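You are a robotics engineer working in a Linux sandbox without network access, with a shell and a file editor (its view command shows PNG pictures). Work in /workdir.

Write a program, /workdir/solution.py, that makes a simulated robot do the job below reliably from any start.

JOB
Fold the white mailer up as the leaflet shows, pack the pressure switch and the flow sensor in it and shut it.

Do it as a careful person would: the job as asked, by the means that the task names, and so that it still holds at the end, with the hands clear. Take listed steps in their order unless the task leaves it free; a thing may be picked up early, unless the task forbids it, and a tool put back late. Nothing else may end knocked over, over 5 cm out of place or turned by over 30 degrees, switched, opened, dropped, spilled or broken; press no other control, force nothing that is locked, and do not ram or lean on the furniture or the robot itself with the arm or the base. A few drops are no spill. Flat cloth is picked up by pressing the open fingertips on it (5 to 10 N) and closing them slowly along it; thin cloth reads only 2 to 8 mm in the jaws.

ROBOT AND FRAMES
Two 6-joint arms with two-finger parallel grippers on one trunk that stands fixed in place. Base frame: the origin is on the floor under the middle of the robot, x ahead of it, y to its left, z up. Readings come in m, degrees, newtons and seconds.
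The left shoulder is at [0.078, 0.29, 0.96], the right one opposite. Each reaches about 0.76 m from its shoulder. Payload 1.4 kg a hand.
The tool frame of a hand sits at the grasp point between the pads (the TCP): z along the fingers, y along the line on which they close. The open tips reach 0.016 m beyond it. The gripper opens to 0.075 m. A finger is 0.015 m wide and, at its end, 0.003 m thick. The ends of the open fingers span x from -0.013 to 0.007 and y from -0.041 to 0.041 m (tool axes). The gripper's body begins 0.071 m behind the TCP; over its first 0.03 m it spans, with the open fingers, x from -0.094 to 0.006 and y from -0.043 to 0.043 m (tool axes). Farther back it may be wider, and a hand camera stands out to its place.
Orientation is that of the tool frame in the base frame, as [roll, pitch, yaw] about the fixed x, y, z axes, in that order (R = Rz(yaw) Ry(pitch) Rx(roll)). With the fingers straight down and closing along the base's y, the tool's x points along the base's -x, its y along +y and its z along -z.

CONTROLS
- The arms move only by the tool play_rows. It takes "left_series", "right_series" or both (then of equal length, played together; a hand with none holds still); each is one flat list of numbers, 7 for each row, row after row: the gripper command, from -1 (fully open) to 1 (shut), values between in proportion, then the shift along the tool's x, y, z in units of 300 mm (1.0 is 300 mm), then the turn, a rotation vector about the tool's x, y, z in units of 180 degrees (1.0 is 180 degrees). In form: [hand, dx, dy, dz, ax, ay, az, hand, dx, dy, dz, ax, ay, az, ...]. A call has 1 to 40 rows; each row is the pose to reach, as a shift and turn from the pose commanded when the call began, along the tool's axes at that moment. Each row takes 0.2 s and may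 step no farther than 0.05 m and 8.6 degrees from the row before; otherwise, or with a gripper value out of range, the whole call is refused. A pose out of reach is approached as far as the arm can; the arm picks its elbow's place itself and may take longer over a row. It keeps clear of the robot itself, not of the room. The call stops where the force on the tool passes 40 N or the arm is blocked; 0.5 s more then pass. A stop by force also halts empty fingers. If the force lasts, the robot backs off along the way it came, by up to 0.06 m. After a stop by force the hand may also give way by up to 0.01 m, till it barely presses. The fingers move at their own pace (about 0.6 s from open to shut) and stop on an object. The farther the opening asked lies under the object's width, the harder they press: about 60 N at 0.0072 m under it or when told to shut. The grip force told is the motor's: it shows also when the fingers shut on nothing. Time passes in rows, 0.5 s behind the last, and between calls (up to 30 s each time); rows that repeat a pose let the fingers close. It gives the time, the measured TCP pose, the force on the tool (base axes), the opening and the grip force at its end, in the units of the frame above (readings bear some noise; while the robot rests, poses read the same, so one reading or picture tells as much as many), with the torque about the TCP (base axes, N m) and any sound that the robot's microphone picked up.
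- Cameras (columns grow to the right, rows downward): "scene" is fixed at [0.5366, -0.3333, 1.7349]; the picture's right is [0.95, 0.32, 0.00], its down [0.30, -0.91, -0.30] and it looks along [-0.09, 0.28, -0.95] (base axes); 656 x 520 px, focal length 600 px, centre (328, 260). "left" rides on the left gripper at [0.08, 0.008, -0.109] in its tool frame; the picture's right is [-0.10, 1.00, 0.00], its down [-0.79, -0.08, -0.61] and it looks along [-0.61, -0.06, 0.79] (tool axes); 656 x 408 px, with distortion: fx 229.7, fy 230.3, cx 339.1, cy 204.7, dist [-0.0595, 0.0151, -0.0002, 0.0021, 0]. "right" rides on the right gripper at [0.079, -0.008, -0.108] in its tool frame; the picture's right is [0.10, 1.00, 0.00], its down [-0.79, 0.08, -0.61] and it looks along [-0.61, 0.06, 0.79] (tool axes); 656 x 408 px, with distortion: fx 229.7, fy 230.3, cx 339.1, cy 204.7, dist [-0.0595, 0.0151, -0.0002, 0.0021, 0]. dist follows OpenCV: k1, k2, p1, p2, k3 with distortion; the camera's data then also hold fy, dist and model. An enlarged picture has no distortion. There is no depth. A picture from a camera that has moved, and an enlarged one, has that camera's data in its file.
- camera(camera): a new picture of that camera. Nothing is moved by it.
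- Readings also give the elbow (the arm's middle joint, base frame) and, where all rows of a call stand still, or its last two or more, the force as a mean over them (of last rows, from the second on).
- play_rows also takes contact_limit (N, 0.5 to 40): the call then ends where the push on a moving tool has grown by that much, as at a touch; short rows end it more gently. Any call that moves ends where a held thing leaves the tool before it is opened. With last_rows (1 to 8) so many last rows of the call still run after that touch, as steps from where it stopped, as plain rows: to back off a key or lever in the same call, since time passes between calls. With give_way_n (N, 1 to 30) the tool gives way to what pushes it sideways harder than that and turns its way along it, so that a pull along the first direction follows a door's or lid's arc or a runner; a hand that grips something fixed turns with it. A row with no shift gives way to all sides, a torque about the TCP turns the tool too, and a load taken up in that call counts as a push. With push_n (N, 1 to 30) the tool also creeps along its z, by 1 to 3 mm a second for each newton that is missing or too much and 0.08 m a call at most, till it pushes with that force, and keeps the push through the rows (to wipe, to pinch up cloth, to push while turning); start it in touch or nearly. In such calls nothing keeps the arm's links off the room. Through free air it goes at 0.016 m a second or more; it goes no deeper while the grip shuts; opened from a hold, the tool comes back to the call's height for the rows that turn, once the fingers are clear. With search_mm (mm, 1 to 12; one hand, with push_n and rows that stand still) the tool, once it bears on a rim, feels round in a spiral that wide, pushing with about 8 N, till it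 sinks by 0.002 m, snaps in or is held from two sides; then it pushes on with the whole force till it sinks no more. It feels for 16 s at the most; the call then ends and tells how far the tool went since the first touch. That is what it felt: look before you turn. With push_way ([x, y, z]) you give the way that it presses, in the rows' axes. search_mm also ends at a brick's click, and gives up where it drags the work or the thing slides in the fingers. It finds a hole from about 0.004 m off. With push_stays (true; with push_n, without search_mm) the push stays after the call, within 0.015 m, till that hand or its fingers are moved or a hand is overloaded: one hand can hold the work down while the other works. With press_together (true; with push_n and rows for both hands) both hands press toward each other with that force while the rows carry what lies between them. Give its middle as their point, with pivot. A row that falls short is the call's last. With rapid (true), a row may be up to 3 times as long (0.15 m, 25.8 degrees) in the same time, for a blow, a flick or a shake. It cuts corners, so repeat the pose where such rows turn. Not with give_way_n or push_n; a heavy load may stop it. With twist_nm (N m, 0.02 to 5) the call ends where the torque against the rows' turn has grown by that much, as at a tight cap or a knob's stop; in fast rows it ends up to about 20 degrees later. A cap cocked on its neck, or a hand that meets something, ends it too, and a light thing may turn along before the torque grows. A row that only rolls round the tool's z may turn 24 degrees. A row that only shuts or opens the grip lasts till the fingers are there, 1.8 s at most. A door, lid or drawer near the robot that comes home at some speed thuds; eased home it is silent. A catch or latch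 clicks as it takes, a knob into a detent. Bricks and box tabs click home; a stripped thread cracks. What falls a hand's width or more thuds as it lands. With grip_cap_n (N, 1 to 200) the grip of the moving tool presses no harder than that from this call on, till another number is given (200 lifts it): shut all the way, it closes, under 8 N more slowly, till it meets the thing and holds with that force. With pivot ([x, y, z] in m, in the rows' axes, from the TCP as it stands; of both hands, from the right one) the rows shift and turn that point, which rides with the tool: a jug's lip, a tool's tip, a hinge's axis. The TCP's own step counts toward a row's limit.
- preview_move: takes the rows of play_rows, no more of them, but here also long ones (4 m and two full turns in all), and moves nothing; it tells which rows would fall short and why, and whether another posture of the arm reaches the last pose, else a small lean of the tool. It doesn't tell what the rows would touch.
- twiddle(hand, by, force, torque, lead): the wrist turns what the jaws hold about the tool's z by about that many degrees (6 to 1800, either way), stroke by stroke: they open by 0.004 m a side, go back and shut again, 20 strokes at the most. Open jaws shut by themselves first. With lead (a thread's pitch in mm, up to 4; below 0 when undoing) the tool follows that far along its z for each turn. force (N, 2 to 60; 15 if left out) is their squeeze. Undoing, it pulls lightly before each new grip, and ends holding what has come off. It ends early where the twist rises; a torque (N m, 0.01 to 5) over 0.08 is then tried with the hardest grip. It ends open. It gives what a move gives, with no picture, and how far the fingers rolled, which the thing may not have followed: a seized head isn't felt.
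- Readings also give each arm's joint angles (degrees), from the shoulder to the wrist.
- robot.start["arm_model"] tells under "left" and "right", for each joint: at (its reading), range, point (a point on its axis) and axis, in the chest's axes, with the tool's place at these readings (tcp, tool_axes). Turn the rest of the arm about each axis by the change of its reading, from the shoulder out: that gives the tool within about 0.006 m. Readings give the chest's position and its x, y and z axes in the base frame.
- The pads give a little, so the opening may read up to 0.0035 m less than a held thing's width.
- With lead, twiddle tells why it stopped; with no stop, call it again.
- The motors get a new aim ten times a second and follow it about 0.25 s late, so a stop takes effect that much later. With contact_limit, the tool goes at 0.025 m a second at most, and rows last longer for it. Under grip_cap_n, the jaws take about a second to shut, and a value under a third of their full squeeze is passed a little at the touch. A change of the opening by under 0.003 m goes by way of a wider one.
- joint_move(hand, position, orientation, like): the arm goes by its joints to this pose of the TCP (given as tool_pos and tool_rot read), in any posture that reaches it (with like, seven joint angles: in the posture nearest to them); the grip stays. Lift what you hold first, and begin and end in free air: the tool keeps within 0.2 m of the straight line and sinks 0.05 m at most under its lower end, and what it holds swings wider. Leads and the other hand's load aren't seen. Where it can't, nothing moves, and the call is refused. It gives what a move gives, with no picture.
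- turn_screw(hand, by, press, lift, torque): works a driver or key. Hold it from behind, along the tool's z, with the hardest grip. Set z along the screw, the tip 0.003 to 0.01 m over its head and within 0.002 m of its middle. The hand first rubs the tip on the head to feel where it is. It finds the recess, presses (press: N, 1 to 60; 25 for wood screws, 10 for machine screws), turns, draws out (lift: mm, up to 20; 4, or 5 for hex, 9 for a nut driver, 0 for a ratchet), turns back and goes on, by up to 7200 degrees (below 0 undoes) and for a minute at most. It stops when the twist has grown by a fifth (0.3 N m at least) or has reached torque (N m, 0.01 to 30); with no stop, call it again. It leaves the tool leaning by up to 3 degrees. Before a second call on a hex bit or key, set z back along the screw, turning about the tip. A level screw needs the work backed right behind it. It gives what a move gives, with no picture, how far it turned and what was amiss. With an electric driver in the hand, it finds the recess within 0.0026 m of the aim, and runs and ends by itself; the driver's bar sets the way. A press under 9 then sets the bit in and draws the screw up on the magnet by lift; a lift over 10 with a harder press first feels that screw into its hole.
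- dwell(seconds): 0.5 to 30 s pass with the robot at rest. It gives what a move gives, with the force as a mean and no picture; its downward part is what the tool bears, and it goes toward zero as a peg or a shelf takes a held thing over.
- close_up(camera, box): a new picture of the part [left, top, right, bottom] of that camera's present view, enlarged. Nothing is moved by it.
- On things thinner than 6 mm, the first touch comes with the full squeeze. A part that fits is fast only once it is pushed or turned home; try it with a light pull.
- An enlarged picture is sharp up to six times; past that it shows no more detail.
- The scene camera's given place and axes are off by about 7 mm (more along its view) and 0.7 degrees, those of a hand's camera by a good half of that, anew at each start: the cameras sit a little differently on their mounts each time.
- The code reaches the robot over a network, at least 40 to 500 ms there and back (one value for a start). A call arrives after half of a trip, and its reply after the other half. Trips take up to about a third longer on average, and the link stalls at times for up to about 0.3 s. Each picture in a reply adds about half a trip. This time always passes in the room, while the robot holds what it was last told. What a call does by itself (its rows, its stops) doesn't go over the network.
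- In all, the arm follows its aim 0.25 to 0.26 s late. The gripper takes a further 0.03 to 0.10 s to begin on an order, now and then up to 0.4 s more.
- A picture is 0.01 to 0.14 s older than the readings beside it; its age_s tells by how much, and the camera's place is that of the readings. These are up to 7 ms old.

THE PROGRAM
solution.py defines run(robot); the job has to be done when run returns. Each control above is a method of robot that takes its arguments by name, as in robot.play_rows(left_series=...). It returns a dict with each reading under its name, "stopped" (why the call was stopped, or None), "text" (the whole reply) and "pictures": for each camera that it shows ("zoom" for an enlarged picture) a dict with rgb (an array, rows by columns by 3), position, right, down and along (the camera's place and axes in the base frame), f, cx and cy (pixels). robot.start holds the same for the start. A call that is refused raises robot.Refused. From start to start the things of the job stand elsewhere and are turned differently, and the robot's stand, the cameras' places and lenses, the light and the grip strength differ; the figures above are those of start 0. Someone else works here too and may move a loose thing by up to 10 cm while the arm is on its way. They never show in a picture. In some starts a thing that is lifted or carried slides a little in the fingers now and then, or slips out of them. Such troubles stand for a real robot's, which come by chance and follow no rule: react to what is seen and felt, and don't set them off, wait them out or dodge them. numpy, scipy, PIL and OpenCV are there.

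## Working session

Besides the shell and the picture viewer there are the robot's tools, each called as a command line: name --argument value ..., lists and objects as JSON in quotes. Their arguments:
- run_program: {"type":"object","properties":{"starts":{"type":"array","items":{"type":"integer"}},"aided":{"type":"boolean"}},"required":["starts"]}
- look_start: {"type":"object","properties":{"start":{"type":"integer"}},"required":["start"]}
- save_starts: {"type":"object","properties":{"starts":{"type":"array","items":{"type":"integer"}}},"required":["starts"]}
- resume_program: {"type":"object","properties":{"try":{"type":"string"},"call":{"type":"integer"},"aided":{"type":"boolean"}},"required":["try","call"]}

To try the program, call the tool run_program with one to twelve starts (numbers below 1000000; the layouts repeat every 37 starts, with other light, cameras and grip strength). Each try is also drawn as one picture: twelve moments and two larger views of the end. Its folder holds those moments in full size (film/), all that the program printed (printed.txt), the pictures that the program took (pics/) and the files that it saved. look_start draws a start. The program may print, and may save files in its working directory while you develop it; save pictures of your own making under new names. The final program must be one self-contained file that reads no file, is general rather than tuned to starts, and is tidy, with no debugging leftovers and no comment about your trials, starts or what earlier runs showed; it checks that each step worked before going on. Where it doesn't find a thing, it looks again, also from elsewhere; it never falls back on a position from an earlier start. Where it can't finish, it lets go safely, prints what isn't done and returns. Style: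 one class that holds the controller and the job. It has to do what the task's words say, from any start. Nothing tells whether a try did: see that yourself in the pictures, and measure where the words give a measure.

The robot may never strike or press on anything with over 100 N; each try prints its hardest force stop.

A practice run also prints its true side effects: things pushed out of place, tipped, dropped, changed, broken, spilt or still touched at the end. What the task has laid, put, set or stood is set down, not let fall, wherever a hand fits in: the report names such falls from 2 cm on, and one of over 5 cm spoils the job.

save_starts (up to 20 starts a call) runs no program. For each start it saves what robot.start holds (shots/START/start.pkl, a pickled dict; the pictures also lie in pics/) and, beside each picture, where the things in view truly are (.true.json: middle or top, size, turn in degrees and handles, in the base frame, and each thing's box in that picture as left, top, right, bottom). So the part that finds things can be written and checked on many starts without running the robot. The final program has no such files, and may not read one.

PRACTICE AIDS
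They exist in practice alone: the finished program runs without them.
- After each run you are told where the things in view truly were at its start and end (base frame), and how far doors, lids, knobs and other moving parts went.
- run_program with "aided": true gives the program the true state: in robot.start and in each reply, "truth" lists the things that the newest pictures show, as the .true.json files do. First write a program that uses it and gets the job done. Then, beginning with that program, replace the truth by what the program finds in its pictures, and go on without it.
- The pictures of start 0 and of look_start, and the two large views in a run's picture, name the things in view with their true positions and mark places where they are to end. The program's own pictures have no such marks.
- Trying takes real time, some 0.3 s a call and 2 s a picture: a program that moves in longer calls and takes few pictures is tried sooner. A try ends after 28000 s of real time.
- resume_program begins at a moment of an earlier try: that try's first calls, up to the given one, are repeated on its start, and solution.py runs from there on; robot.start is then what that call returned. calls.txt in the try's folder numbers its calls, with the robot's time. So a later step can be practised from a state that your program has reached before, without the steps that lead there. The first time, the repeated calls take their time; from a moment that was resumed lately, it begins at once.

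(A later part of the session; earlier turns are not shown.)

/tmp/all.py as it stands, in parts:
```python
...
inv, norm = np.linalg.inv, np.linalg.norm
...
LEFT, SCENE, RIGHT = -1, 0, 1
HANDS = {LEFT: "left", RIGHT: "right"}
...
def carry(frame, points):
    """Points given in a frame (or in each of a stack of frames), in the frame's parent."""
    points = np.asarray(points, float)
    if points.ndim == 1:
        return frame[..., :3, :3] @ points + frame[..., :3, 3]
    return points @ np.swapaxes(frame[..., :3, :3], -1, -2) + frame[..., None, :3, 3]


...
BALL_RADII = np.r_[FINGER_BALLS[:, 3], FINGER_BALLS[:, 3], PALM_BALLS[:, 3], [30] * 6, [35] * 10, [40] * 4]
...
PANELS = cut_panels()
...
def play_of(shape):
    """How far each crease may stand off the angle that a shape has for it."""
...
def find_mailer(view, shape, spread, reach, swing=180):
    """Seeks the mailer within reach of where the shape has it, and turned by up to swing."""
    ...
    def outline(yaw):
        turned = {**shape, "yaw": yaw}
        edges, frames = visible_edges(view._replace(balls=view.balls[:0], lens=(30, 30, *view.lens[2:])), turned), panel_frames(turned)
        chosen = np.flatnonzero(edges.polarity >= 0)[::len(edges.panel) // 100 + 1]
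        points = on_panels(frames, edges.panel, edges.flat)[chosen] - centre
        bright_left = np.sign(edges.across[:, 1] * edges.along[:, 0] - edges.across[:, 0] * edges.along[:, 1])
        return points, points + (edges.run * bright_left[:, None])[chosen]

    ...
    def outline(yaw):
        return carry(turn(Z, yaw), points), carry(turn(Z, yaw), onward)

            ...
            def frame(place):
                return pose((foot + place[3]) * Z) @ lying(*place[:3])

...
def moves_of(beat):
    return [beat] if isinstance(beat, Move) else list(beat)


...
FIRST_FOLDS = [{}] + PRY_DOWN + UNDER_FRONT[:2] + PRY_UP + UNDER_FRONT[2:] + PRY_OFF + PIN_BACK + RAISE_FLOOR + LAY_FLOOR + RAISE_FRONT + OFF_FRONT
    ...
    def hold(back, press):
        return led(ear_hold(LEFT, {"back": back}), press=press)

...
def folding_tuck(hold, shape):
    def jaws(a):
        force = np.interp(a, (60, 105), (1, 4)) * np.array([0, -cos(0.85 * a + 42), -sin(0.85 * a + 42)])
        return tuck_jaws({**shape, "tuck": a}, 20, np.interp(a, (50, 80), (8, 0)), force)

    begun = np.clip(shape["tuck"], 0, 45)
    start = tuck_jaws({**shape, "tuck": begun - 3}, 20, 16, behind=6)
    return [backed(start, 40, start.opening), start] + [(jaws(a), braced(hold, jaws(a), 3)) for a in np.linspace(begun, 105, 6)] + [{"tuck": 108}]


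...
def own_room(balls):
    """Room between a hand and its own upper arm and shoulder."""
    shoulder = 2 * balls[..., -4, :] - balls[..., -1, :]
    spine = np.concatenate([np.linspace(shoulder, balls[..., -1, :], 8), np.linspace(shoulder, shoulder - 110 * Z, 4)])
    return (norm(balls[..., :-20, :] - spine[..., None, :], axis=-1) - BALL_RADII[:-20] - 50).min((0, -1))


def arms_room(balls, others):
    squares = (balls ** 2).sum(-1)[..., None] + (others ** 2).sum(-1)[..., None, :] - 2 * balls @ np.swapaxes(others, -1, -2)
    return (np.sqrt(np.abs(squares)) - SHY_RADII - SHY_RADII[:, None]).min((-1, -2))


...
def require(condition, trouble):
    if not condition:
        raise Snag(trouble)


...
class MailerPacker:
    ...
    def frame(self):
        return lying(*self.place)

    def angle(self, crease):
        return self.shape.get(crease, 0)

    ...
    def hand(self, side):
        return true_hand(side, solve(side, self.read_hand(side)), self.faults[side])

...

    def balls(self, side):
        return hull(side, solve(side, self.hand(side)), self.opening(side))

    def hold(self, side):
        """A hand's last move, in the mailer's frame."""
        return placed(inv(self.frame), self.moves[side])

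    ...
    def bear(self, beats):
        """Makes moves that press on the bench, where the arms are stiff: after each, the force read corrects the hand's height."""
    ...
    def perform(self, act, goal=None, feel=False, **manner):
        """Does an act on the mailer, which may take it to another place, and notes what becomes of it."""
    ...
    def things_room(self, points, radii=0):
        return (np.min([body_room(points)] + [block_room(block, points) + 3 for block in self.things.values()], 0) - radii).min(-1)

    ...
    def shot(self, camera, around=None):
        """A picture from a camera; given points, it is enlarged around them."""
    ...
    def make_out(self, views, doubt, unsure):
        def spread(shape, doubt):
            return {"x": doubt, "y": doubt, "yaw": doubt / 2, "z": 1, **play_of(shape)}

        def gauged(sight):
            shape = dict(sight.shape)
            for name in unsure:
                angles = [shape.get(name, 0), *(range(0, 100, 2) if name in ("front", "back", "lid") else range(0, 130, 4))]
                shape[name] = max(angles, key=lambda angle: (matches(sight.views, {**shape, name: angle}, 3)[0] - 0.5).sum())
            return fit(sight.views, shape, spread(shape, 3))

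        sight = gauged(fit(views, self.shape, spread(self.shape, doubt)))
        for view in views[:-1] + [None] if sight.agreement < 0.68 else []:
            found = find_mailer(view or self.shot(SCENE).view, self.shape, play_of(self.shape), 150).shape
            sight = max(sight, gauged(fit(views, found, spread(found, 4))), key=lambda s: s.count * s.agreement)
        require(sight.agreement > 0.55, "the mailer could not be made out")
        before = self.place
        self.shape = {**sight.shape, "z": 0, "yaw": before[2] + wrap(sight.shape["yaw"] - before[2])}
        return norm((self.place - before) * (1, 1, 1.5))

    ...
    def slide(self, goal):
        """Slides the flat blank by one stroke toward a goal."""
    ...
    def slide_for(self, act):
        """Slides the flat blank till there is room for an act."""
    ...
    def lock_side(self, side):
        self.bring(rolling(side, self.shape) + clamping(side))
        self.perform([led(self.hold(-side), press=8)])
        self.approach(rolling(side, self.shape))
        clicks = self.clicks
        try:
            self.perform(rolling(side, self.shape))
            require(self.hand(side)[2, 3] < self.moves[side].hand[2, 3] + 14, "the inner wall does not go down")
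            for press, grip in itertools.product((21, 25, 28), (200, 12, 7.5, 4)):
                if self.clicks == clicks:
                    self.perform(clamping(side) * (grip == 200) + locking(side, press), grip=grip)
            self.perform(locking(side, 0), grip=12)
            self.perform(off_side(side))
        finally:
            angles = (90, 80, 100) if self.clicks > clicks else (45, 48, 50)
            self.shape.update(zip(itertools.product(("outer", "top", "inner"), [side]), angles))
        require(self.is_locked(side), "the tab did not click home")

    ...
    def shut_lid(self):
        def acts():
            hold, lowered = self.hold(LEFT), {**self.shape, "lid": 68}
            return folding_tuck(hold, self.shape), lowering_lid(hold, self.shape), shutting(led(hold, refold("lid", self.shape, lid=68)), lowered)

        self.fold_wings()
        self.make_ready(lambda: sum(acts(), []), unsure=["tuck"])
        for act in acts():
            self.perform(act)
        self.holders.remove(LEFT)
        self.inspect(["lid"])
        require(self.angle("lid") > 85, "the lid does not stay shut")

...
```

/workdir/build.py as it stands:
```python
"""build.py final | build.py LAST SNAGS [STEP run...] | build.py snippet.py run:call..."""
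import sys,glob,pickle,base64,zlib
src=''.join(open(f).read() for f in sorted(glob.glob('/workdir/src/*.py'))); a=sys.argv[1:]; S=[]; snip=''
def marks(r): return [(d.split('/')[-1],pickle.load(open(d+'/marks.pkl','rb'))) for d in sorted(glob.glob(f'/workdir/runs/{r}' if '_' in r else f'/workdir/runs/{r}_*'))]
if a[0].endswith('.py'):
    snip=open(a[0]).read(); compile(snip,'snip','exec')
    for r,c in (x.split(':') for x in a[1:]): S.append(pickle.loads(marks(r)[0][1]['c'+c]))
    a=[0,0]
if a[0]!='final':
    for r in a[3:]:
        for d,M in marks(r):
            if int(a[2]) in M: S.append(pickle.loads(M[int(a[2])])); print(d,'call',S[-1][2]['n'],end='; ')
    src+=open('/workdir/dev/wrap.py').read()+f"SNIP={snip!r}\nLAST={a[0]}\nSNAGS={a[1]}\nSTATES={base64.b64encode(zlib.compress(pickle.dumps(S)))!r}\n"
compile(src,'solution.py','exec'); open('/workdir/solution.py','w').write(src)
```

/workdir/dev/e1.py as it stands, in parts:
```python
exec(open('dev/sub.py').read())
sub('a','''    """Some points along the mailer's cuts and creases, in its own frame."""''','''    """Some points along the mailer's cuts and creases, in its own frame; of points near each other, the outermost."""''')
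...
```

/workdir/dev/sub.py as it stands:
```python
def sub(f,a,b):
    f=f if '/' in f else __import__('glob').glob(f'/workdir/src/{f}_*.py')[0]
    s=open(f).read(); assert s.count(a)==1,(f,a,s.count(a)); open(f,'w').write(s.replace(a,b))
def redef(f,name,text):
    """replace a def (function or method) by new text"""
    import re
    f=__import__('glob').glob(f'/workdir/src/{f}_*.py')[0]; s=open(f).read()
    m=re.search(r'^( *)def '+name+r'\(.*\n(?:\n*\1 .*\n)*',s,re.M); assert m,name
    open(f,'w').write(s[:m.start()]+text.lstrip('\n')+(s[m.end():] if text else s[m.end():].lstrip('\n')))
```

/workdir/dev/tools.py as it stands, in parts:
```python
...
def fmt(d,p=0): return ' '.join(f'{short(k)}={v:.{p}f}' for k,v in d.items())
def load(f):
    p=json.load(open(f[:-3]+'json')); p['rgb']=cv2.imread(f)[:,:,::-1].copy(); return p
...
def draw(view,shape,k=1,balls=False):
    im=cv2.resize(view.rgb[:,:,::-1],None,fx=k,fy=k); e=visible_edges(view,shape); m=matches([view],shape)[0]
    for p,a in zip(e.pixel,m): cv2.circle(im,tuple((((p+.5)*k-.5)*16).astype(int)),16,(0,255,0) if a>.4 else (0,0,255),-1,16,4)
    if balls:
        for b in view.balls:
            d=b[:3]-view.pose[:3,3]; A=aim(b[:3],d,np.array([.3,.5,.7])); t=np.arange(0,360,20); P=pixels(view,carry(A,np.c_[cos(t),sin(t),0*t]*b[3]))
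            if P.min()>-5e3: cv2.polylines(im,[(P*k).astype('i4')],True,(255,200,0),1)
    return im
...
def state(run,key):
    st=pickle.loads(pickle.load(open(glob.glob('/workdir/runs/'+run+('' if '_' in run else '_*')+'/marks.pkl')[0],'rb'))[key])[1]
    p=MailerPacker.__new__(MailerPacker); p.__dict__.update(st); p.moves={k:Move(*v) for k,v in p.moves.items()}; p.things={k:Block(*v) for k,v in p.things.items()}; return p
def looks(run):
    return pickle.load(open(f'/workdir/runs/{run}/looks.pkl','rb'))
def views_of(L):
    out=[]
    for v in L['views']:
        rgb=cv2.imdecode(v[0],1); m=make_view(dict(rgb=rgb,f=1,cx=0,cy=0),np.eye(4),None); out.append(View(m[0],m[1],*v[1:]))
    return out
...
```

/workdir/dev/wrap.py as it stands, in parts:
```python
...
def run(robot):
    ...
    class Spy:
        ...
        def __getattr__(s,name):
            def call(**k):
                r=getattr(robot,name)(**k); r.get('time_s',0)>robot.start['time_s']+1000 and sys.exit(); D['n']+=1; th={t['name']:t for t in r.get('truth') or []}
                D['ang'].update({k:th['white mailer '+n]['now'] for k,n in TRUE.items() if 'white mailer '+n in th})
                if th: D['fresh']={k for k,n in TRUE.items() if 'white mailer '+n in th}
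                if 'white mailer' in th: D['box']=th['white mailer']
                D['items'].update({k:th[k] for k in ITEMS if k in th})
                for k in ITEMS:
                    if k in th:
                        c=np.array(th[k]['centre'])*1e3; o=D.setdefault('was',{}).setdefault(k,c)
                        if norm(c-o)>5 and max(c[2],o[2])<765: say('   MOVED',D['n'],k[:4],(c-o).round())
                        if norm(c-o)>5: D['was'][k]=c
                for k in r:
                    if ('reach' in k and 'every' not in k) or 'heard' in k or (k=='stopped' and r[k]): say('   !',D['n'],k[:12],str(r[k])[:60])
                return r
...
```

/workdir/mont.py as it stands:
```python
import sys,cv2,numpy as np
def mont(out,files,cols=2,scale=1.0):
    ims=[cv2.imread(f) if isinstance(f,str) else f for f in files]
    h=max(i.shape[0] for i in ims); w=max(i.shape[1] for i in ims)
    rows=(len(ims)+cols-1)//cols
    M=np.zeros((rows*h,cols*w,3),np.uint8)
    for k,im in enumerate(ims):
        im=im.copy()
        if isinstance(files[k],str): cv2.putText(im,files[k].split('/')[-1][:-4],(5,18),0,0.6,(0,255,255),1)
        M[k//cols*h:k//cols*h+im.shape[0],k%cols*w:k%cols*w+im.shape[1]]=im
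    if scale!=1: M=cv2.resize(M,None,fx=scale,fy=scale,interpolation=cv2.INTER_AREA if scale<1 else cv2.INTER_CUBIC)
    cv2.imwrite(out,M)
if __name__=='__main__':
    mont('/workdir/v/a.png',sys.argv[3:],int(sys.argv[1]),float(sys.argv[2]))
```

```bash
cd /workdir && cat > /tmp/t.py <<'E'
exec(open('/workdir/dev/tools.py').read())
ims=[]
for run,n in (('132_start107',364),('132_start103',324),('132_start93',420)):
    L=[l for l in looks(run) if l['n']==n][0]
    print(run,fmt(L['before']),'\n',fmt(L['after']),'\n',fmt(L['true']))
    for v in views_of(L): ims.append(draw(v,L['after']))
mont('/workdir/v/a.png',ims,2,1.0)
E
python3 /tmp/t.py
```

```text
132_start107 x=460 y=10 yaw=-93 z=0 back=91 tip=0 front=88 lid=41 beR=80 feR=88 outR=89 topR=83 inR=100 beL=79 feL=88 outL=91 topL=76 inL=102 tuck=38 wingR=95 wingL=172 
 x=459 y=9 yaw=-90 z=0 back=90 tip=0 front=84 lid=42 beR=80 feR=88 outR=89 topR=83 inR=100 beL=79 feL=88 outL=91 topL=76 inL=102 tuck=37 wingR=103 wingL=172 
 front=88 back=91 lid=40 feL=89 beL=90 outL=90 topL=82 feR=89 beR=90 outR=90 topR=80 wingR=103 inL=97 wingL=172 inR=99 tuck=39 x=460 y=7 yaw=-90
132_start103 x=520 y=-44 yaw=-94 z=0 back=91 tip=0 front=90 lid=41 beR=80 feR=88 outR=92 topR=86 inR=94 beL=77 feL=86 outL=91 topL=79 inL=103 tuck=27 wingR=95 wingL=172 
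 x=523 y=-44 yaw=-91 z=0 back=90 tip=0 front=91 lid=42 beR=80 feR=88 outR=89 topR=84 inR=94 beL=77 feL=86 outL=92 topL=80 inL=104 tuck=85 wingR=103 wingL=172 
 front=88 back=89 lid=43 feL=89 beL=89 outL=90 topL=80 inL=99 wingL=172 beR=89 outR=90 wingR=103 tuck=24 feR=89 topR=82 inR=97 x=521 y=-45 yaw=-92
132_start93 x=425 y=-39 yaw=-100 z=0 back=91 tip=0 front=87 lid=41 beR=84 feR=88 outR=89 topR=78 inR=102 beL=83 feL=88 outL=90 topL=78 inL=105 tuck=44 wingR=95 wingL=172 
 x=431 y=-36 yaw=-96 z=0 back=93 tip=0 front=87 lid=38 beR=84 feR=88 outR=89 topR=77 inR=101 beL=83 feL=88 outL=91 topL=77 inL=105 tuck=47 wingR=104 wingL=172 
 front=88 back=91 lid=39 tuck=44 beL=90 outL=90 topL=81 inL=98 wingL=172 beR=90 outR=90 wingR=103 feL=89 topR=79 inR=100 feR=89 x=430 y=-37 yaw=-97
```

View /workdir/v/a.png

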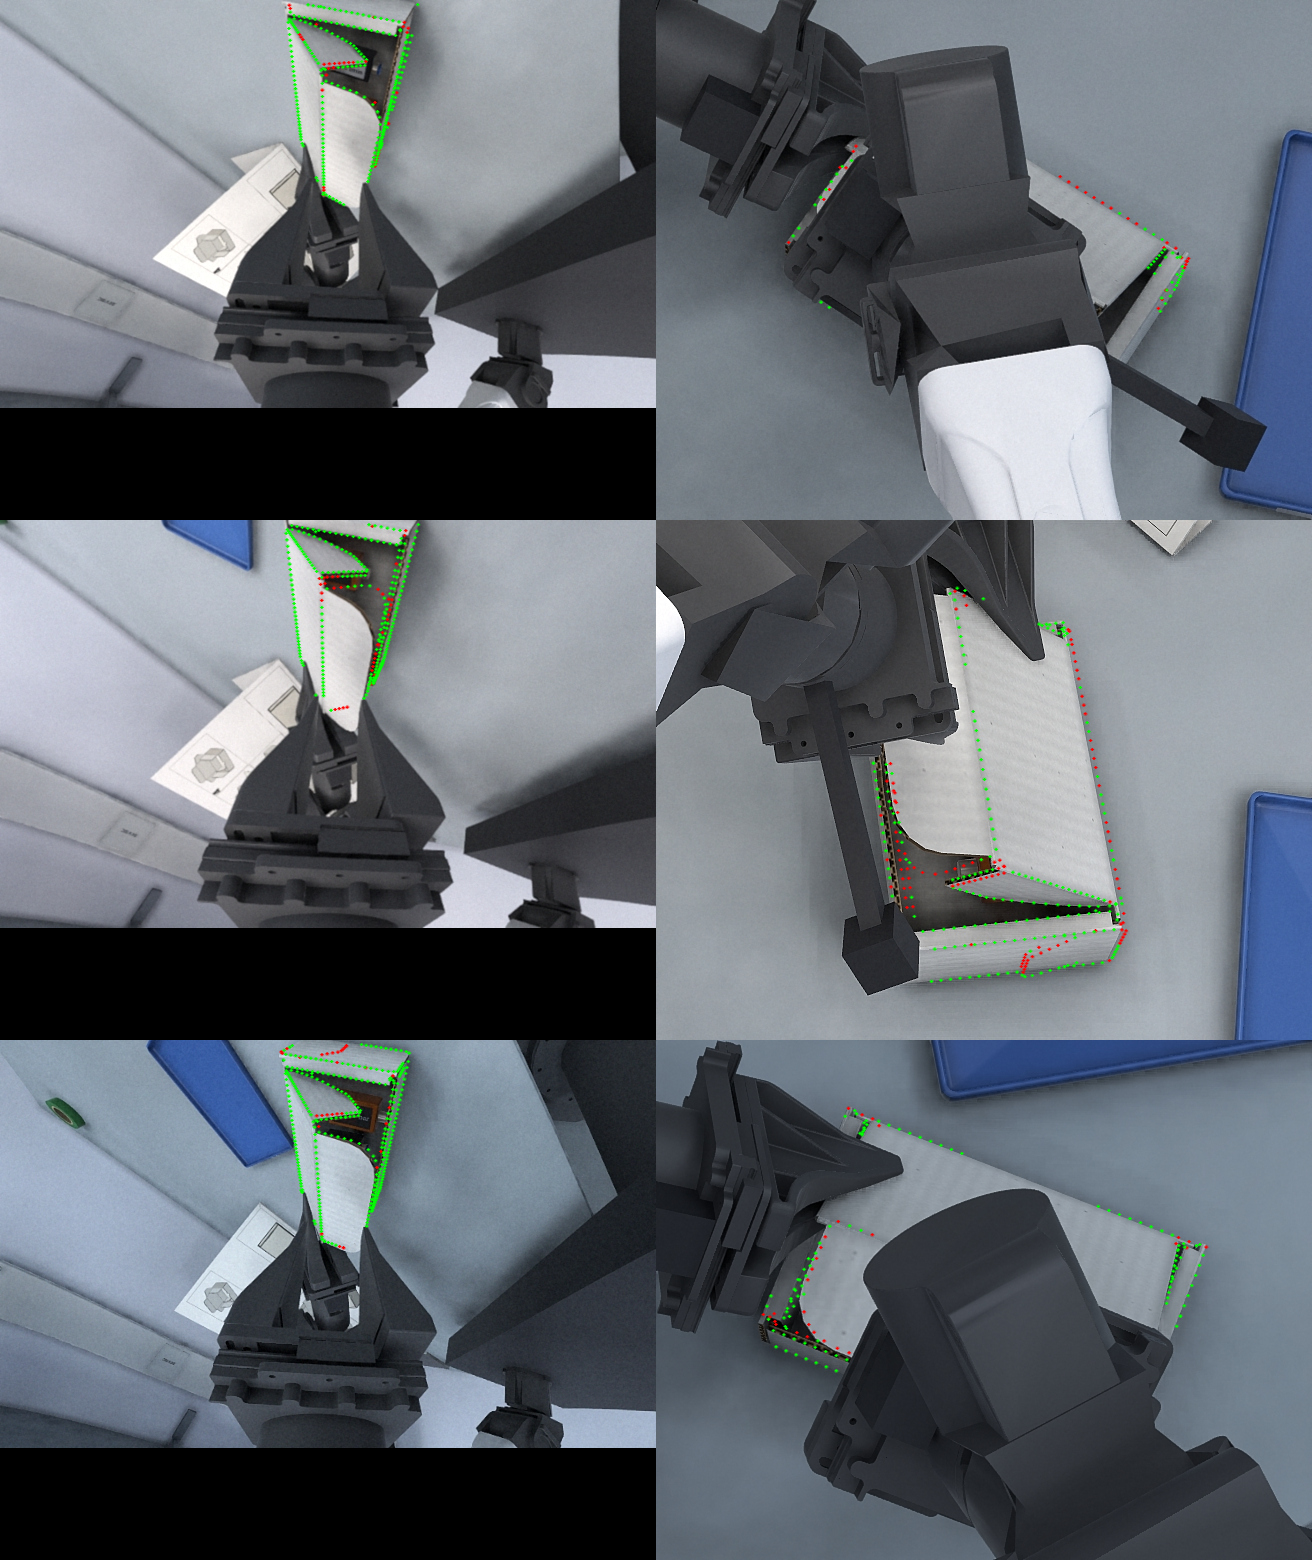

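```bash
cd /workdir && cat > /tmp/t.py <<'E'
exec(open('/workdir/dev/tools.py').read())
print(PANELS['tuck'].outline.min(0),PANELS['tuck'].outline.max(0),PANELS['tuck'].hinge,PANELS['lid'].hinge)
for run,ns in (('132_start107',(364,365,366)),('132_start103',(324,325,326)),('132_start93',(420,421,422))):
    for n in ns:
        p=state(run,f'c{n}')
        for s in HANDS:
            R=p.frame[:3,:3].T; h=HANDS[s]
            print(run,n,h,'F',R@p.reading[h+'_ft_force'],'M',R@p.reading[h+'_wrist_torque']*1e3,'q',np.array(p.reading[h+'_joint angles']))
        print('   arms room',arms_room(p.balls(LEFT),p.balls(RIGHT)).round(1),'things',p.things_room(p.balls(RIGHT),BALL_RADII).round(1), 'own',own_room(p.balls(RIGHT)[None]))
p=state('132_start107','c364')
for b in folding_tuck(p.hold(LEFT),p.shape):
    if isinstance(b,dict): continue
    m=moves_of(b)[0]; print(carry(m.hand,np.array([[0,m.opening/2,0],[0,-m.opening/2,0]])).round(0).tolist(),round(m.opening),m.force)
print(p.faults)
E
python3 /tmp/t.py
```

```text
[-67.  206.1   1.5] [ 67.  254.2   1.5] [  0.  206.1   1.5] [  0.  106.6   1.5]
132_start107 364 left F [ 0.9 -1.7  2. ] M [-109.5   70.8   10. ] q [ 13.4  39.6   0.  124.9 -37.8  29.9 -74.5]
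132_start107 364 right F [ 2.7 -2.2 -0.6] M [-100.2  -29.2   50. ] q [ 43.2  19.4   0.   93.9  40.4  90.2 -47.8]
   arms room 99.4 things 184.6 own [219.7]
132_start107 365 left F [0.1 5.1 0. ] M [ 528.7 -174.1  120. ] q [ 13.2  39.9   0.  124.3 -37.5  33.8 -78. ]
132_start107 365 right F [ 1.1 -9.4 18.7] M [279.5 -62.2   0. ] q [ 41.5  28.9   0.   97.5  25.6  89.  -52.6]
   arms room 51.6 things 167.3 own [230.4]
132_start107 366 left F [ 1.3 10.3  0.4] M [412.3 296.8 670. ] q [ 14.6  52.3   0.  133.1 -75.8  41.2 -85.8]
132_start107 366 right F [  0.9 -12.2  14. ] M [320.4  47.5 -20. ] q [ 46.5  28.8   0.  116.9  -5.   99.3 -53.8]
   arms room 47.6 things 138.6 own [231.]
132_start103 324 left F [-0.9 -2.4  3.6] M [-143.9  166.7   20. ] q [ 19.1  47.4   0.  107.2 -36.9  34.9 -72.7]
132_start103 324 right F [ 2.1 -2.9  0.3] M [-50.7  28.8 -30. ] q [ 31.8  24.2   0.   86.8  43.7  86.1 -56.9]
   arms room 102.6 things 182.0 own [217.9]
132_start103 325 left F [-2.4 -1.   4.7] M [196.5 154.6  50. ] q [ 19.2  48.    0.  106.7 -36.9  34.9 -74. ]
132_start103 325 right F [ 1.3 -4.3  3.6] M [-89.5 -22.1  20. ] q [ 30.2  36.5   0.   87.   31.7  84.8 -61. ]
   arms room 42.3 things 168.6 own [227.5]
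132_start103 326 left F [-1.3  2.9  4. ] M [  4.7 230.2 110. ] q [ 20.8  56.9   0.  115.9 -71.3  39.7 -84.1]
132_start103 326 right F [0.5 0.5 1.1] M [-59.5 -21.4  20. ] q [ 33.9  33.4   0.  110.   -1.   93.  -61.8]
   arms room 36.0 things 159.0 own [236.6]
132_start93 420 left F [-0.5 -2.   1.3] M [-148.4  165.2   30. ] q [ 20.4  40.1   0.  121.8 -33.3  32.1 -76.8]
132_start93 420 right F [ 2.4 -2.2 -1.1] M [-4.2 39.8  0. ] q [ 45.1   6.8   0.  109.9  34.   95.7 -41.1]
   arms room 101.6 things 179.0 own [184.6]
132_start93 421 left F [0.9 0.6 0.9] M [ 90.7 281.2 170. ] q [ 20.5  40.5   0.  122.1 -33.5  32.3 -78. ]
132_start93 421 right F [ 0.1 -2.5  4.2] M [-136.   -44.7  -40. ] q [ 42.1  18.8   0.  113.1  19.   93.4 -47.4]
   arms room 43.9 things 154.5 own [221.8]
132_start93 422 left F [-0.5  2.   2.9] M [-31.2 197.8 100. ] q [ 22.4  54.4   0.  131.4 -76.4  37.6 -87.7]
132_start93 422 right F [ 1.6 -2.3  3.1] M [-57.5 -26.3  30. ] q [ 48.3  21.5   0.  129.9 -10.6 106.3 -48.7]
   arms room 35.5 things 134.4 own [209.8]
[[31.0, -60.0, 182.0], [31.0, -30.0, 193.0]] 32 [0. 0. 0.]
[[17.0, -48.0, 147.0], [17.0, -17.0, 158.0]] 32 [0. 0. 0.]
[[17.0, -50.0, 139.0], [17.0, -20.0, 150.0]] 32 [ 0.  -0.3 -1. ]
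[[17.0, -51.0, 131.0], [17.0, -15.0, 144.0]] 38 [ 0.  -0.1 -1. ]
[[17.0, -50.0, 122.0], [17.0, -12.0, 136.0]] 40 [ 0.   0.1 -1.3]
[[17.0, -47.0, 114.0], [17.0, -9.0, 128.0]] 40 [ 0.   0.7 -2.1]
[[17.0, -42.0, 107.0], [17.0, -4.0, 121.0]] 40 [ 0.   1.5 -2.7]
[[17.0, -36.0, 101.0], [17.0, 2.0, 115.0]] 39 [ 0.   2.6 -3. ]
{-1: array([-0.1, -0.2, -0. , -3.4,  1.1,  0.4,  2.5, -0.5,  9.3, -0.5, -0.2, -0.3, -6.2, -1.7,  5.7]), 1: array([-0.3, -0. ,  0. , -2.1, -1.9,  0.3,  1.1, -3.5, -5.2, -0.4,  0.1,  0.1,  3.6, -4.9,  3.8]), 0: array([-3. , -2.3,  9.4,  0.2, -0.4, -0.2])}
```

```bash
cd /workdir && cat > /tmp/e.py <<'E'
exec(open('dev/sub.py').read())
sub('d',"np.interp(a, (50, 80), (8, 0)), force)","np.interp(a, (80, 102), (12, 0)), force)")
sub('d','"tuck": begun - 3}, 20, 16, behind=6)','"tuck": begun - 3}, 20, 20, behind=6)')
sub('f','''            found = find_mailer(view or self.shot(SCENE).view, self.shape, play_of(self.shape), 150).shape
''','''            swing = 84 if self.angle("lid") > 60 else 180  # The shut mailer looks alike from the front and from behind.
            found = find_mailer(view or self.shot(SCENE).view, self.shape, play_of(self.shape), 150, swing).shape
''')
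sub('g','''        for act in acts():
            self.perform(act)
        self.holders.remove(LEFT)
''','''        for act in acts():
            self.perform(act)
            require(self.held_up(RIGHT) < 7, "the fingers have caught on the lid")
        self.holders.remove(LEFT)
''')
sub('g','''require(self.hand(side)[2, 3] < self.moves[side].hand[2, 3] + 14, "the inner wall does not go down")''','''require(self.held_up(side) < 14, "the inner wall does not go down")''')
sub('f','''    def balls(self, side):
''','''    def held_up(self, side):
        """How far a hand has stayed above where it was sent."""
        return self.hand(side)[2, 3] - self.moves[side].hand[2, 3]

    def balls(self, side):
''')
E
python3 /tmp/e.py
grep -h 'shut_lid: L' runs/13[02]_*/out.txt runs/12[0-5]_*/out.txt | grep -o 'R([^)]*)[-+0-9]* o[0-9.]* F[0-9]*' | awk '{print}' | sort | tr '\n' ';' | cut -c1-5000
cat > /tmp/t.py <<'E'
exec(open('/workdir/dev/tools.py').read())
run='132_start107'
L=looks(run)[-1]; p=state(run,'c368'); p.shape=dict(L['before']); V=views_of(L)
class S: view=V[-1]
p.shot=lambda *a:S
for un in (['lid'],['lid','tuck']):
    p.shape=dict(L['before'])
    try: p.make_out(V,20,un); print(fmt(p.shape),'\n',fmt(L['true']))
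    except Snag as e: print(e)
E
python3 /tmp/t.py
```

```text
R(112 -15 125)-1+0-1 o57.6 F2;R(112 -23 122)+0+1-1 o58.0 F3;R(112 -23 122)+1+3-1 o58.0 F3;R(112 -25 121)+1-0-3 o57.7 F3;R(112 -25 121)-1+1+0 o58.5 F3;R(112 -25 121)-2+1-0 o58.3 F2;R(112 -26 120)+0+0-1 o57.7 F3;R(112 -26 120)-0+1-3 o57.8 F3;R(112 -26 120)-1+1-1 o58.5 F4;R(112 -27 120)+1+1+0 o57.4 F4;R(112 -27 120)+1+3+1 o58.2 F3;R(112 -27 120)+1-0-2 o57.8 F1;R(112 -27 120)+1-1-2 o58.0 F2;R(112 -27 120)-0+1-0 o58.5 F4;R(112 -27 120)-0+2+1 o58.3 F3;R(112 -27 120)-0+2-1 o58.2 F2;R(112 -27 120)-1+1-2 o57.5 F2;R(112 -27 120)-1+2-1 o57.9 F3;R(112 -27 120)-2+2-1 o58.1 F2;R(112 -28 119)+0+2+0 o57.5 F2;R(112 -28 119)+0+2+0 o57.7 F3;R(112 -28 119)-0+1-0 o58.5 F4;R(112 -28 119)-1+1+0 o58.0 F3;R(112 -28 119)-1+1+1 o58.3 F3;R(112 -28 120)+0+1-0 o58.2 F2;R(112 -28 120)+2+2-1 o58.0 F3;R(112 -28 120)-0+1-0 o58.2 F3;R(112 -28 120)-0+2+1 o57.9 F3;R(112 -28 120)-1+1+0 o58.1 F3;R(112 -28 120)-1-1-2 o58.0 F3;R(112 -28 120)-2+1-1 o58.2 F3;R(112 -29 119)+0+1-1 o58.0 F1;R(112 -29 119)+1+1-0 o58.1 F4;R(112 -29 119)-1+2-0 o57.6 F2;R(17 -15 115)+2+1+1 o38.9 F5;R(17 -15 115)+3+1+0 o38.9 F7;R(17 -15 115)+3-1+1 o38.9 F6;R(17 -16 115)+3+2+0 o38.0 F5;R(17 -17 108)-1+3+10 o39.6 F21;R(17 -18 107)+4+2+1 o40.1 F6;R(17 -18 109)+5-0-1 o40.0 F8;R(17 -18 111)+3+1-0 o38.5 F7;R(17 -19 108)+2-0+1 o39.0 F5;R(17 -19 108)+3+0+0 o39.3 F4;R(17 -19 109)+1+2+1 o39.2 F5;R(17 -19 109)+2+1+1 o39.0 F6;R(17 -19 109)+2-0+1 o39.0 F6;R(17 -19 109)+3+1+1 o40.0 F5;R(17 -19 109)+4+0+0 o39.0 F4;R(17 -19 109)+4+1+1 o39.8 F8;R(17 -19 109)+4+1+1 o40.3 F7;R(17 -19 110)+3+1+1 o39.8 F7;R(17 -19 110)+4-0-1 o40.0 F7;R(17 -20 107)+4+1+0 o39.6 F6;R(17 -20 108)+2+1+1 o39.7 F3;R(17 -20 108)+2+2+1 o40.0 F7;R(17 -20 108)+2-1+1 o39.0 F5;R(17 -20 108)+3-1+1 o40.0 F6;R(17 -20 108)+3-1+1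 o40.0 F6;R(17 -20 108)+4+0+1 o39.3 F5;R(17 -20 108)+5+0-1 o39.3 F5;R(17 -20 109)+2+1+1 o36.4 F6;R(17 -20 109)+3+0+1 o39.1 F5;R(17 -20 109)+3+1+0 o40.0 F6;R(17 -20 109)+3-0+0 o40.0 F5;R(17 -20 109)+3-1+2 o39.1 F5;R(17 -20 109)+4-1+3 o40.0 F6;R(17 -20 77)+1+1+3 o44.0 F10;R(17 -23 71)+1-0+0 o45.4 F1;R(17 -23 71)-5+1+6 o43.9 F19;R(17 -23 97)+2+2-1 o42.3 F5;R(17 -24 68)+1+3+2 o45.9 F4;R(17 -24 69)+2+1-0 o49.0 F2;R(17 -24 69)+2-1-0 o45.1 F6;R(17 -24 69)+3-0+0 o45.6 F3;R(17 -25 66)-0+3+4 o46.4 F4;R(17 -25 66)-1+3+3 o49.5 F4;R(17 -25 67)+0+1+3 o45.7 F5;R(17 -25 67)+0+4+3 o46.0 F5;R(17 -25 67)+1+0+0 o45.9 F7;R(17 -25 67)+1+1+1 o46.7 F3;R(17 -25 67)+1+1+2 o46.1 F8;R(17 -25 67)+1+1+2 o49.6 F4;R(17 -25 67)+1+1+3 o45.9 F5;R(17 -25 67)+1+2+2 o45.5 F3;R(17 -25 67)+1+2+2 o45.8 F4;R(17 -25 67)+1+2+2 o46.1 F3;R(17 -25 67)+1+5+2 o46.2 F4;R(17 -25 67)+2+0+1 o46.0 F6;R(17 -25 67)+2+0+3 o46.1 F6;R(17 -25 67)+2+1+1 o46.7 F5;R(17 -25 67)+2+1+2 o45.7 F5;R(17 -25 67)+2+2+1 o46.0 F5;R(17 -25 67)+3+2+1 o46.2 F2;R(17 -25 67)-0+2+3 o45.8 F5;R(17 -25 68)+0+1+2 o45.2 F5;R(17 -25 68)+0+1-0 o46.6 F2;R(17 -25 68)+2+0-0 o45.6 F3;R(17 -25 68)+2+1+1 o46.2 F4;R(17 -26 66)+1+2+1 o46.2 F4;R(17 -26 66)+1+2+1 o47.0 F3;R(17 -26 66)-0+4+3 o46.6 F3;R(17 -9 116)+2+0+1 o38.7 F5;
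x=510 y=81 yaw=-63 z=0 back=93 tip=0 front=87 lid=39 beR=80 feR=88 outR=90 topR=84 inR=103 beL=79 feL=88 outL=90 topL=76 inL=102 tuck=99 wingR=101 wingL=90 
 front=88 back=91 lid=41 feL=89 beL=89 outL=90 topL=84 feR=89 beR=90 outR=90 topR=80 wingR=103 inL=95 wingL=104 inR=99 tuck=37 x=506 y=81 yaw=-64
x=510 y=82 yaw=-63 z=0 back=94 tip=0 front=87 lid=39 beR=80 feR=88 outR=89 topR=84 inR=103 beL=79 feL=88 outL=91 topL=76 inL=102 tuck=37 wingR=101 wingL=91 
 front=88 back=91 lid=41 feL=89 beL=89 outL=90 topL=84 feR=89 beR=90 outR=90 topR=80 wingR=103 inL=95 wingL=104 inR=99 tuck=37 x=506 y=81 yaw=-64
```

```bash
cd /workdir && sed -n '/== 1 /,/== 3/p' runs/132_start94/out.txt | cut -c1-200 | head -60
```

```text
== 1 make room t=90 cpu=32
   station 460,112,-30 1.4 from 487,100,-16
65 slide: L(-0 165 83)-1+0+0 o0.0 F2 ^3.2 R(-0 -20 83)+1+1-3 o0.0 F2 ^-1.1 box(24, 3, 12, 0)
   station 460,112,-30 1.4 from 483,101,-19
86 slide: L(-0 165 83)+0+0+1 o0.0 F2 ^3.4 R(-0 -20 83)+1+1-3 o0.0 F2 ^-1.1 box(18, 3, 10, 0)
   station 460,112,-30 1.4 from 478,104,-21
107 slide: L(-0 165 83)-1+1+1 o0.0 F1 ^2.5 R(-0 -20 83)+2-1-4 o0.0 F2 ^-0.8 box(14, 2, 8, 0)
   station 460,112,-30 1.4 from 475,106,-22
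128 slide: L(-0 165 83)+1+0+2 o0.0 F5 ^3.2 R(-0 -20 83)+1-0-3 o0.0 F1 ^-0.2 box(13, 2, 8, 0)
   station 460,112,-30 1.4 from 474,106,-23
149 slide: L(-0 165 83)-0+1+0 o0.0 F2 ^3.2 R(-0 -20 83)+1+0-2 o0.0 F2 ^0.2 box(12, 2, 7, 0)
   station 460,112,-30 1.4 from 473,107,-23
170 slide: L(-0 165 83)-1+0+1 o0.0 F2 ^2.3 R(-0 -20 83)+2+0-1 o0.0 F2 ^1.0 box(11, 3, 7, 0)
   station 460,112,-30 1.4 from 472,107,-23
191 slide: L(-0 165 83)-1+1+1 o0.0 F0 ^2.5 R(-0 -20 83)+1-1-1 o0.0 F1 ^0.4 box(10, 2, 7, 0)
   station 460,112,-30 1.4 from 472,108,-24
212 slide: L(-0 165 83)-1+0+2 o0.0 F1 ^3.5 R(-0 -20 83)+1+1-3 o0.0 F1 ^0.8 box(10, 2, 6, 0)
   station 460,112,-30 1.4 from 471,108,-24
233 slide: L(-0 165 83)-0+1+1 o0.0 F2 ^2.7 R(-0 -20 83)-1-1-2 o0.0 F3 ^0.5 box(10, 1, 6, 0)
236 do_job: L(6 163 83)-0+1+1 o0.0 F2 ^2.7 R(-13 -21 83)-1-1-2 o0.0 F3 ^0.5 SNAG the blank could not be slid to where there is room ['<lambda>', 'slide_for']
245 inspect: box(0, 0, 0, 0) LOOK 0.96/1028
== 1 make room t=306 cpu=71
   station 460,112,-30 1.4 from 469,109,-24
263 slide: L(-0 165 83)-0-0+0 o0.0 F3 ^2.2 R(-0 -20 83)+1-1-2 o0.0 F2 ^0.9 box(9, 2, 6, 0)
   station 460,112,-30 1.4 from 471,108,-24
284 slide: L(-0 165 83)+0-0-0 o0.0 F2 ^2.2 R(-0 -20 83)+1+1-3 o0.0 F1 ^0.9 box(9, 2, 6, 0)
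   station 460,112,-30 1.4 from 470,109,-25
305 slide: L(-0 165 83)-1-0+0 o0.0 F2 ^2.0 R(-0 -20 83)+1+1-2 o0.0 F1 ^0.9 box(8, 2, 6, 0)
   station 460,112,-30 1.4 from 470,109,-25
326 slide: L(-0 165 83)-0+2+1 o0.0 F2 ^1.7 R(-0 -20 83)-0+0-2 o0.0 F2 ^0.0 box(8, 3, 5, 0)
   station 460,112,-30 1.4 from 470,109,-25
347 slide: L(-0 165 83)-0+0-1 o0.0 F1 ^2.1 R(-0 -20 83)+0-0-3 o0.0 F1 ^-0.3 box(8, 3, 5, 0)
   station 460,112,-30 1.4 from 470,109,-25
368 slide: L(-0 165 83)-0+1-1 o0.0 F2 ^1.8 R(-0 -20 83)+1+0-1 o0.0 F1 ^0.8 box(8, 3, 5, 0)
   station 460,112,-30 1.4 from 469,109,-25
389 slide: L(-0 165 83)-1+0+0 o0.0 F1 ^1.5 R(-0 -20 83)-0+1+0 o0.0 F3 ^1.5 box(8, 3, 5, 0)
   station 460,112,-30 1.4 from 469,109,-26
410 slide: L(-0 165 83)-1+0+0 o0.0 F2 ^2.0 R(-0 -20 83)-0-0-2 o0.0 F1 ^1.3 box(7, 2, 5, 0)
   station 460,112,-30 1.4 from 469,110,-26
431 slide: L(-0 165 83)-1+1-0 o0.0 F2 ^1.2 R(-0 -20 83)+0-0-1 o0.0 F1 ^1.9 box(6, 3, 5, 0)
434 do_job: L(4 162 83)-1+1-0 o0.0 F2 ^1.2 R(-10 -22 83)+0-0-1 o0.0 F1 ^1.9 SNAG the blank could not be slid to where there is room ['<lambda>', 'slide_for']
443 inspect: box(-1, 3, 1, 0) LOOK 0.96/1028
== 1 make room t=523 cpu=114
   station 460,112,-30 1.4 from 467,108,-26
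461 slide: L(-0 165 83)-0+0+1 o0.0 F3 ^1.1 R(-0 -20 83)+0+2-1 o0.0 F2 ^1.5 box(6, 3, 4, 0)
   station 460,112,-30 1.4 from 468,110,-26
482 slide: L(-0 165 83)+0+1-1 o0.0 F2 ^1.0 R(-0 -20 83)+0+1-3 o0.0 F2 ^0.7 box(5, 3, 4, 0)
   station 460,112,-30 1.4 from 468,111,-26
503 slide: L(-0 165 83)+0-0+2 o0.0 F2 ^1.6 R(-0 -20 83)+0+1-3 o0.0 F2 ^0.7 box(5, 3, 4, 0)
   station 460,112,-30 1.4 from 468,110,-26
524 slide: L(-0 165 83)+1+1-0 o0.0 F2 ^1.8 R(-0 -20 83)-0+0-2 o0.0 F4 ^0.7 box(5, 3, 4, 0)
   station 460,112,-30 1.4 from 467,110,-26
== 2 fold the front wall up t=614 cpu=138
   station 460,112,-30 1.4 from 467,110,-26
545 slide: L(-0 165 83)-0+0+1 o0.0 F1 ^2.1 R(-0 -20 83)-1+1-2 o0.0 F2 ^1.0 box(5, 3, 4, 0)
   station 460,112,-30 1.4 from 468,111,-26
566 slide: L(-0 165 83)-2+0-0 o0.0 F2 ^1.8 R(-0 -20 83)-1+1+0 o0.0 F2 ^1.5 box(5, 3, 4, 0)
   station 460,112,-30 1.4 from 468,111,-26
587 slide: L(-0 165 83)-0+1-0 o0.0 F2 ^1.5 R(-0 -20 83)+0+0-1 o0.0 F2 ^1.9 box(5, 2, 4, 0)
   station 460,112,-30 1.4 from 467,111,-27
```

```bash
cd /workdir && cat > /tmp/e.py <<'E'
exec(open('dev/sub.py').read())
redef('f','bear','''    def bear(self, beats):
        """Makes moves that press on the bench, where the arms are stiff.

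        After each, the force read corrects the hand's height; a hand that drags something pulls the harder the more it lags.
        """
        done, pulls = 0, dict.fromkeys(HANDS, 0)
        for count, beat in enumerate(beats, 1):
            pressing = [move for move in beat if move.force[2] < -10]
            drags = {move.side: norm(move.force[:2]) > 5 for move in beat}
            if pressing or count == len(beats):
                self.go(beats[done:count - 1] + [[move._replace(force=move.force + drags[move.side] * pulls[move.side]) for move in beat]])
                done = count
            for side, hand, _, force, _ in pressing:
                excess = self.reading[HANDS[side] + "_ft_force"][2] + force[2] - 2
                self.lift[side] = np.clip(self.lift[side] + excess / 4, -5, 8)
                pulls[side] = np.clip(pulls[side] + drags[side] * (hand - self.hand(side))[:3, 3] * (0.12, 0.12, 0), -9, 9)
''')
E
python3 /tmp/e.py; sed -i 's/+1000 and sys.exit()/+1500 and sys.exit()/' dev/wrap.py
python3 - <<'E'
import pickle
for r in ('132_start94','132_start101'):
    print([k for k in pickle.load(open(f'/workdir/runs/{r}/marks.pkl','rb'))][:40])
E
sed -n '/== 1 /,/== 3/p' runs/132_start101/out.txt | cut -c1-160 | head -12
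cat > x.py <<'E'
realgo=p.go
def go(beats,**k):
    realgo(beats,**k); ms=moves_of(beats[-1])
    if ms[0].force[2]<-10: say('  ',*['%s lag%s ask%s F%s'%('LR'[m.side>0],(m.hand-p.hand(m.side))[:3,3].round(),m.force[:2].round(),np.round(p.reading[HANDS[m.side]+'_ft_force'])) for m in ms])
p.go=go
p.slide_for(FIRST_FOLDS)
p.slide(p.place+(40,-30,20))
p.slide(p.place+(-20,0,0))
E
```

```text
[0, 'c12', 'c14', 'c16', 'c18', 'c20', 'c22', 'c24', 'c26', 'c29', 'c31', 'c33', 'c35', 'c37', 'c39', 'c41', 'c43', 'c45', 1, 'c47', 'c52', 'c65', 'c68', 'c73', 'c86', 'c89', 'c94', 'c107', 'c110', 'c115', 'c128', 'c131', 'c136', 'c149', 'c152', 'c157', 'c170', 'c173', 'c178', 'c191']
[0, 'c12', 'c14', 'c16', 'c18', 'c20', 'c22', 'c24', 'c26', 'c29', 'c31', 'c33', 'c35', 'c37', 'c39', 'c41', 'c43', 'c45', 1, 'c47', 'c52', 'c65', 'c68', 'c73', 'c86', 'c89', 'c94', 'c107', 'c110', 'c115', 'c128', 'c131', 'c136', 'c149', 'c152', 'c157', 'c170', 'c173', 'c178', 'c191']
== 1 make room t=89 cpu=31
   station 380,208,-26 0.9 from 347,164,-7
65 slide: L(-0 165 83)+0+1-4 o0.0 F1 ^-0.8 R(-0 -20 83)+1-0-2 o0.0 F2 ^-0.2 box(8, -2, 5, 0)
   station 380,208,-26 0.9 from 387,202,-20
86 slide: L(-55 130 83)+0-0-4 o0.0 F2 ^-1.3 R(-0 -20 83)+1-0+1 o0.0 F1 ^3.4 box(5, 1, 4, 0)
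   station 380,208,-26 0.9 from 387,208,-21
107 slide: L(-55 130 83)-0-1-3 o0.0 F3 ^-1.3 R(-0 -20 83)+2-0+0 o0.0 F5 ^1.8 box(5, 3, 4, 0)
   station 380,208,-26 0.9 from 387,209,-22
128 slide: L(-55 130 83)-0-1-2 o0.0 F1 ^-0.2 R(-0 -20 83)+1-1-2 o0.0 F3 ^0.8 box(5, 4, 4, 0)
   station 380,208,-26 0.9 from 388,209,-22
149 slide: L(-55 130 83)-1+0-2 o0.0 F2 ^-0.3 R(-0 -20 83)+1-0-2 o0.0 F2 ^1.4 box(5, 6, 4, 0)
   station 380,208,-26 0.9 from 387,210,-22
```

```bash
cd /workdir && python3 build.py x.py 132_start94:47 132_start101:47
```

```text
(no output)
```

resume_program --try "132_start94" --call 47 --aided true

```text
start 94: the program ran to its end; ended at 305 s after 210 calls; force stops 0; side effects: none; picture: runs/133_start94/film.png
truly, at the start (base frame, m): white mailer middle [0.482, 0.092, 0.741], turned -17.0 degrees; pressure switch middle [0.738, -0.186, 0.754], turned 65.0 degrees; white mailer inside top [0.483, 0.096, 0.743], turned -17.0 degrees; flow sensor middle [0.66, -0.141, 0.754], turned 55.0 degrees; white mailer left inner wall middle [0.317, 0.142, 0.741], turned to -0.0 degrees (shut 90.0, open 0.0); white mailer left wall top middle [0.346, 0.133, 0.741], turned to -0.0 degrees (shut 90.0, open 0.0); white mailer left outer wall middle [0.375, 0.124, 0.741], turned to -0.0 degrees (shut 90.0, open 0.0); white mailer left front ear middle [0.361, 0.048, 0.741], turned to -0.0 degrees (shut 90.0, open 0.0); white mailer left back ear middle [0.406, 0.196, 0.741], turned to 0.0 degrees (shut 90.0, open 0.0); white mailer front wall middle [0.459, 0.017, 0.741], turned to 0.0 degrees (shut 90.0, open 0.0); white mailer left lid wing middle [0.439, 0.269, 0.741], turned to 0.0 degrees (shut 90.0, open 0.0); white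 mailer back wall middle [0.505, 0.168, 0.741], turned to -0.0 degrees (shut 90.0, open 0.0); white mailer lid middle [0.527, 0.242, 0.741], turned to -0.0 degrees (shut 90.0, open 0.0); white mailer right front ear middle [0.557, -0.012, 0.741], turned to -0.0 degrees (shut 90.0, open 0.0); white mailer right outer wall middle [0.588, 0.06, 0.741], turned to -0.0 degrees (shut 90.0, open 0.0); white mailer right back ear middle [0.602, 0.136, 0.741], turned to 0.0 degrees (shut 90.0, open 0.0)
truly, at the end (base frame, m): white mailer middle [0.474, 0.085, 0.742], turned -17.0 degrees; pressure switch middle [0.738, -0.186, 0.754], turned 65.0 degrees; white mailer inside top [0.475, 0.089, 0.743], turned -17.0 degrees; flow sensor middle [0.66, -0.141, 0.754], turned 55.0 degrees; white mailer lid middle [0.52, 0.234, 0.742], turned to 0.0 degrees (shut 90.0, open 0.0); white mailer front wall middle [0.45, 0.01, 0.742], turned to 0.3 degrees (shut 90.0, open 0.0); white mailer tuck flap middle [0.542, 0.304, 0.742], turned to 0.3 degrees (shut 90.0, open 0.0); white mailer left lid wing middle [0.432, 0.262, 0.742], turned to 0.2 degrees (shut 90.0, open 0.0); white mailer back wall middle [0.497, 0.16, 0.742], turned to -0.0 degrees (shut 90.0, open 0.0); white mailer left front ear middle [0.353, 0.041, 0.742], turned to 0.2 degrees (shut 90.0, open 0.0); white mailer left outer wall middle [0.368, 0.118, 0.742], turned to 0.0 degrees (shut 90.0, open 0.0); white mailer right lid wing middle [0.608, 0.207, 0.742], turned to 0.4 degrees (shut 90.0, open 0.0); white mailer right front ear middle [0.548, -0.02, 0.742], turned to 0.0 degrees (shut 90.0, open 0.0); white mailer left back ear middle [0.399, 0.189, 0.742], turned to 0.3 degrees (shut 90.0, open 0.0);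 white mailer right outer wall middle [0.58, 0.052, 0.742], turned to 0.3 degrees (shut 90.0, open 0.0); white mailer left wall top middle [0.338, 0.127, 0.742], turned to -0.0 degrees (shut 90.0, open 0.0)
truly, parts that move: white mailer left inner wall turns from 90 (shut) to 0 (open) degrees: -0 at the start, -0 to -0 on the way, -0 at the end; white mailer left wall top turns from 90 (shut) to 0 (open) degrees: -0 at the start, -0 to -0 on the way, -0 at the end; white mailer left outer wall turns from 90 (shut) to 0 (open) degrees: -0 at the start, -0 to 0.1 on the way, 0 at the end; white mailer left front ear turns from 90 (shut) to 0 (open) degrees: -0 at the start, -0 to 0.2 on the way, 0.2 at the end; white mailer left back ear turns from 90 (shut) to 0 (open) degrees: 0 at the start, 0 to 0.3 on the way, 0.3 at the end; white mailer front wall turns from 90 (shut) to 0 (open) degrees: 0 at the start, 0 to 0.3 on the way, 0.3 at the end; white mailer left lid wing turns from 90 (shut) to 0 (open) degrees: 0 at the start, 0 to 0.2 on the way, 0.2 at the end; white mailer back wall turns from 90 (shut) to 0 (open) degrees: -0 at the start, -0.1 to -0 on the way, -0 at the end
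```

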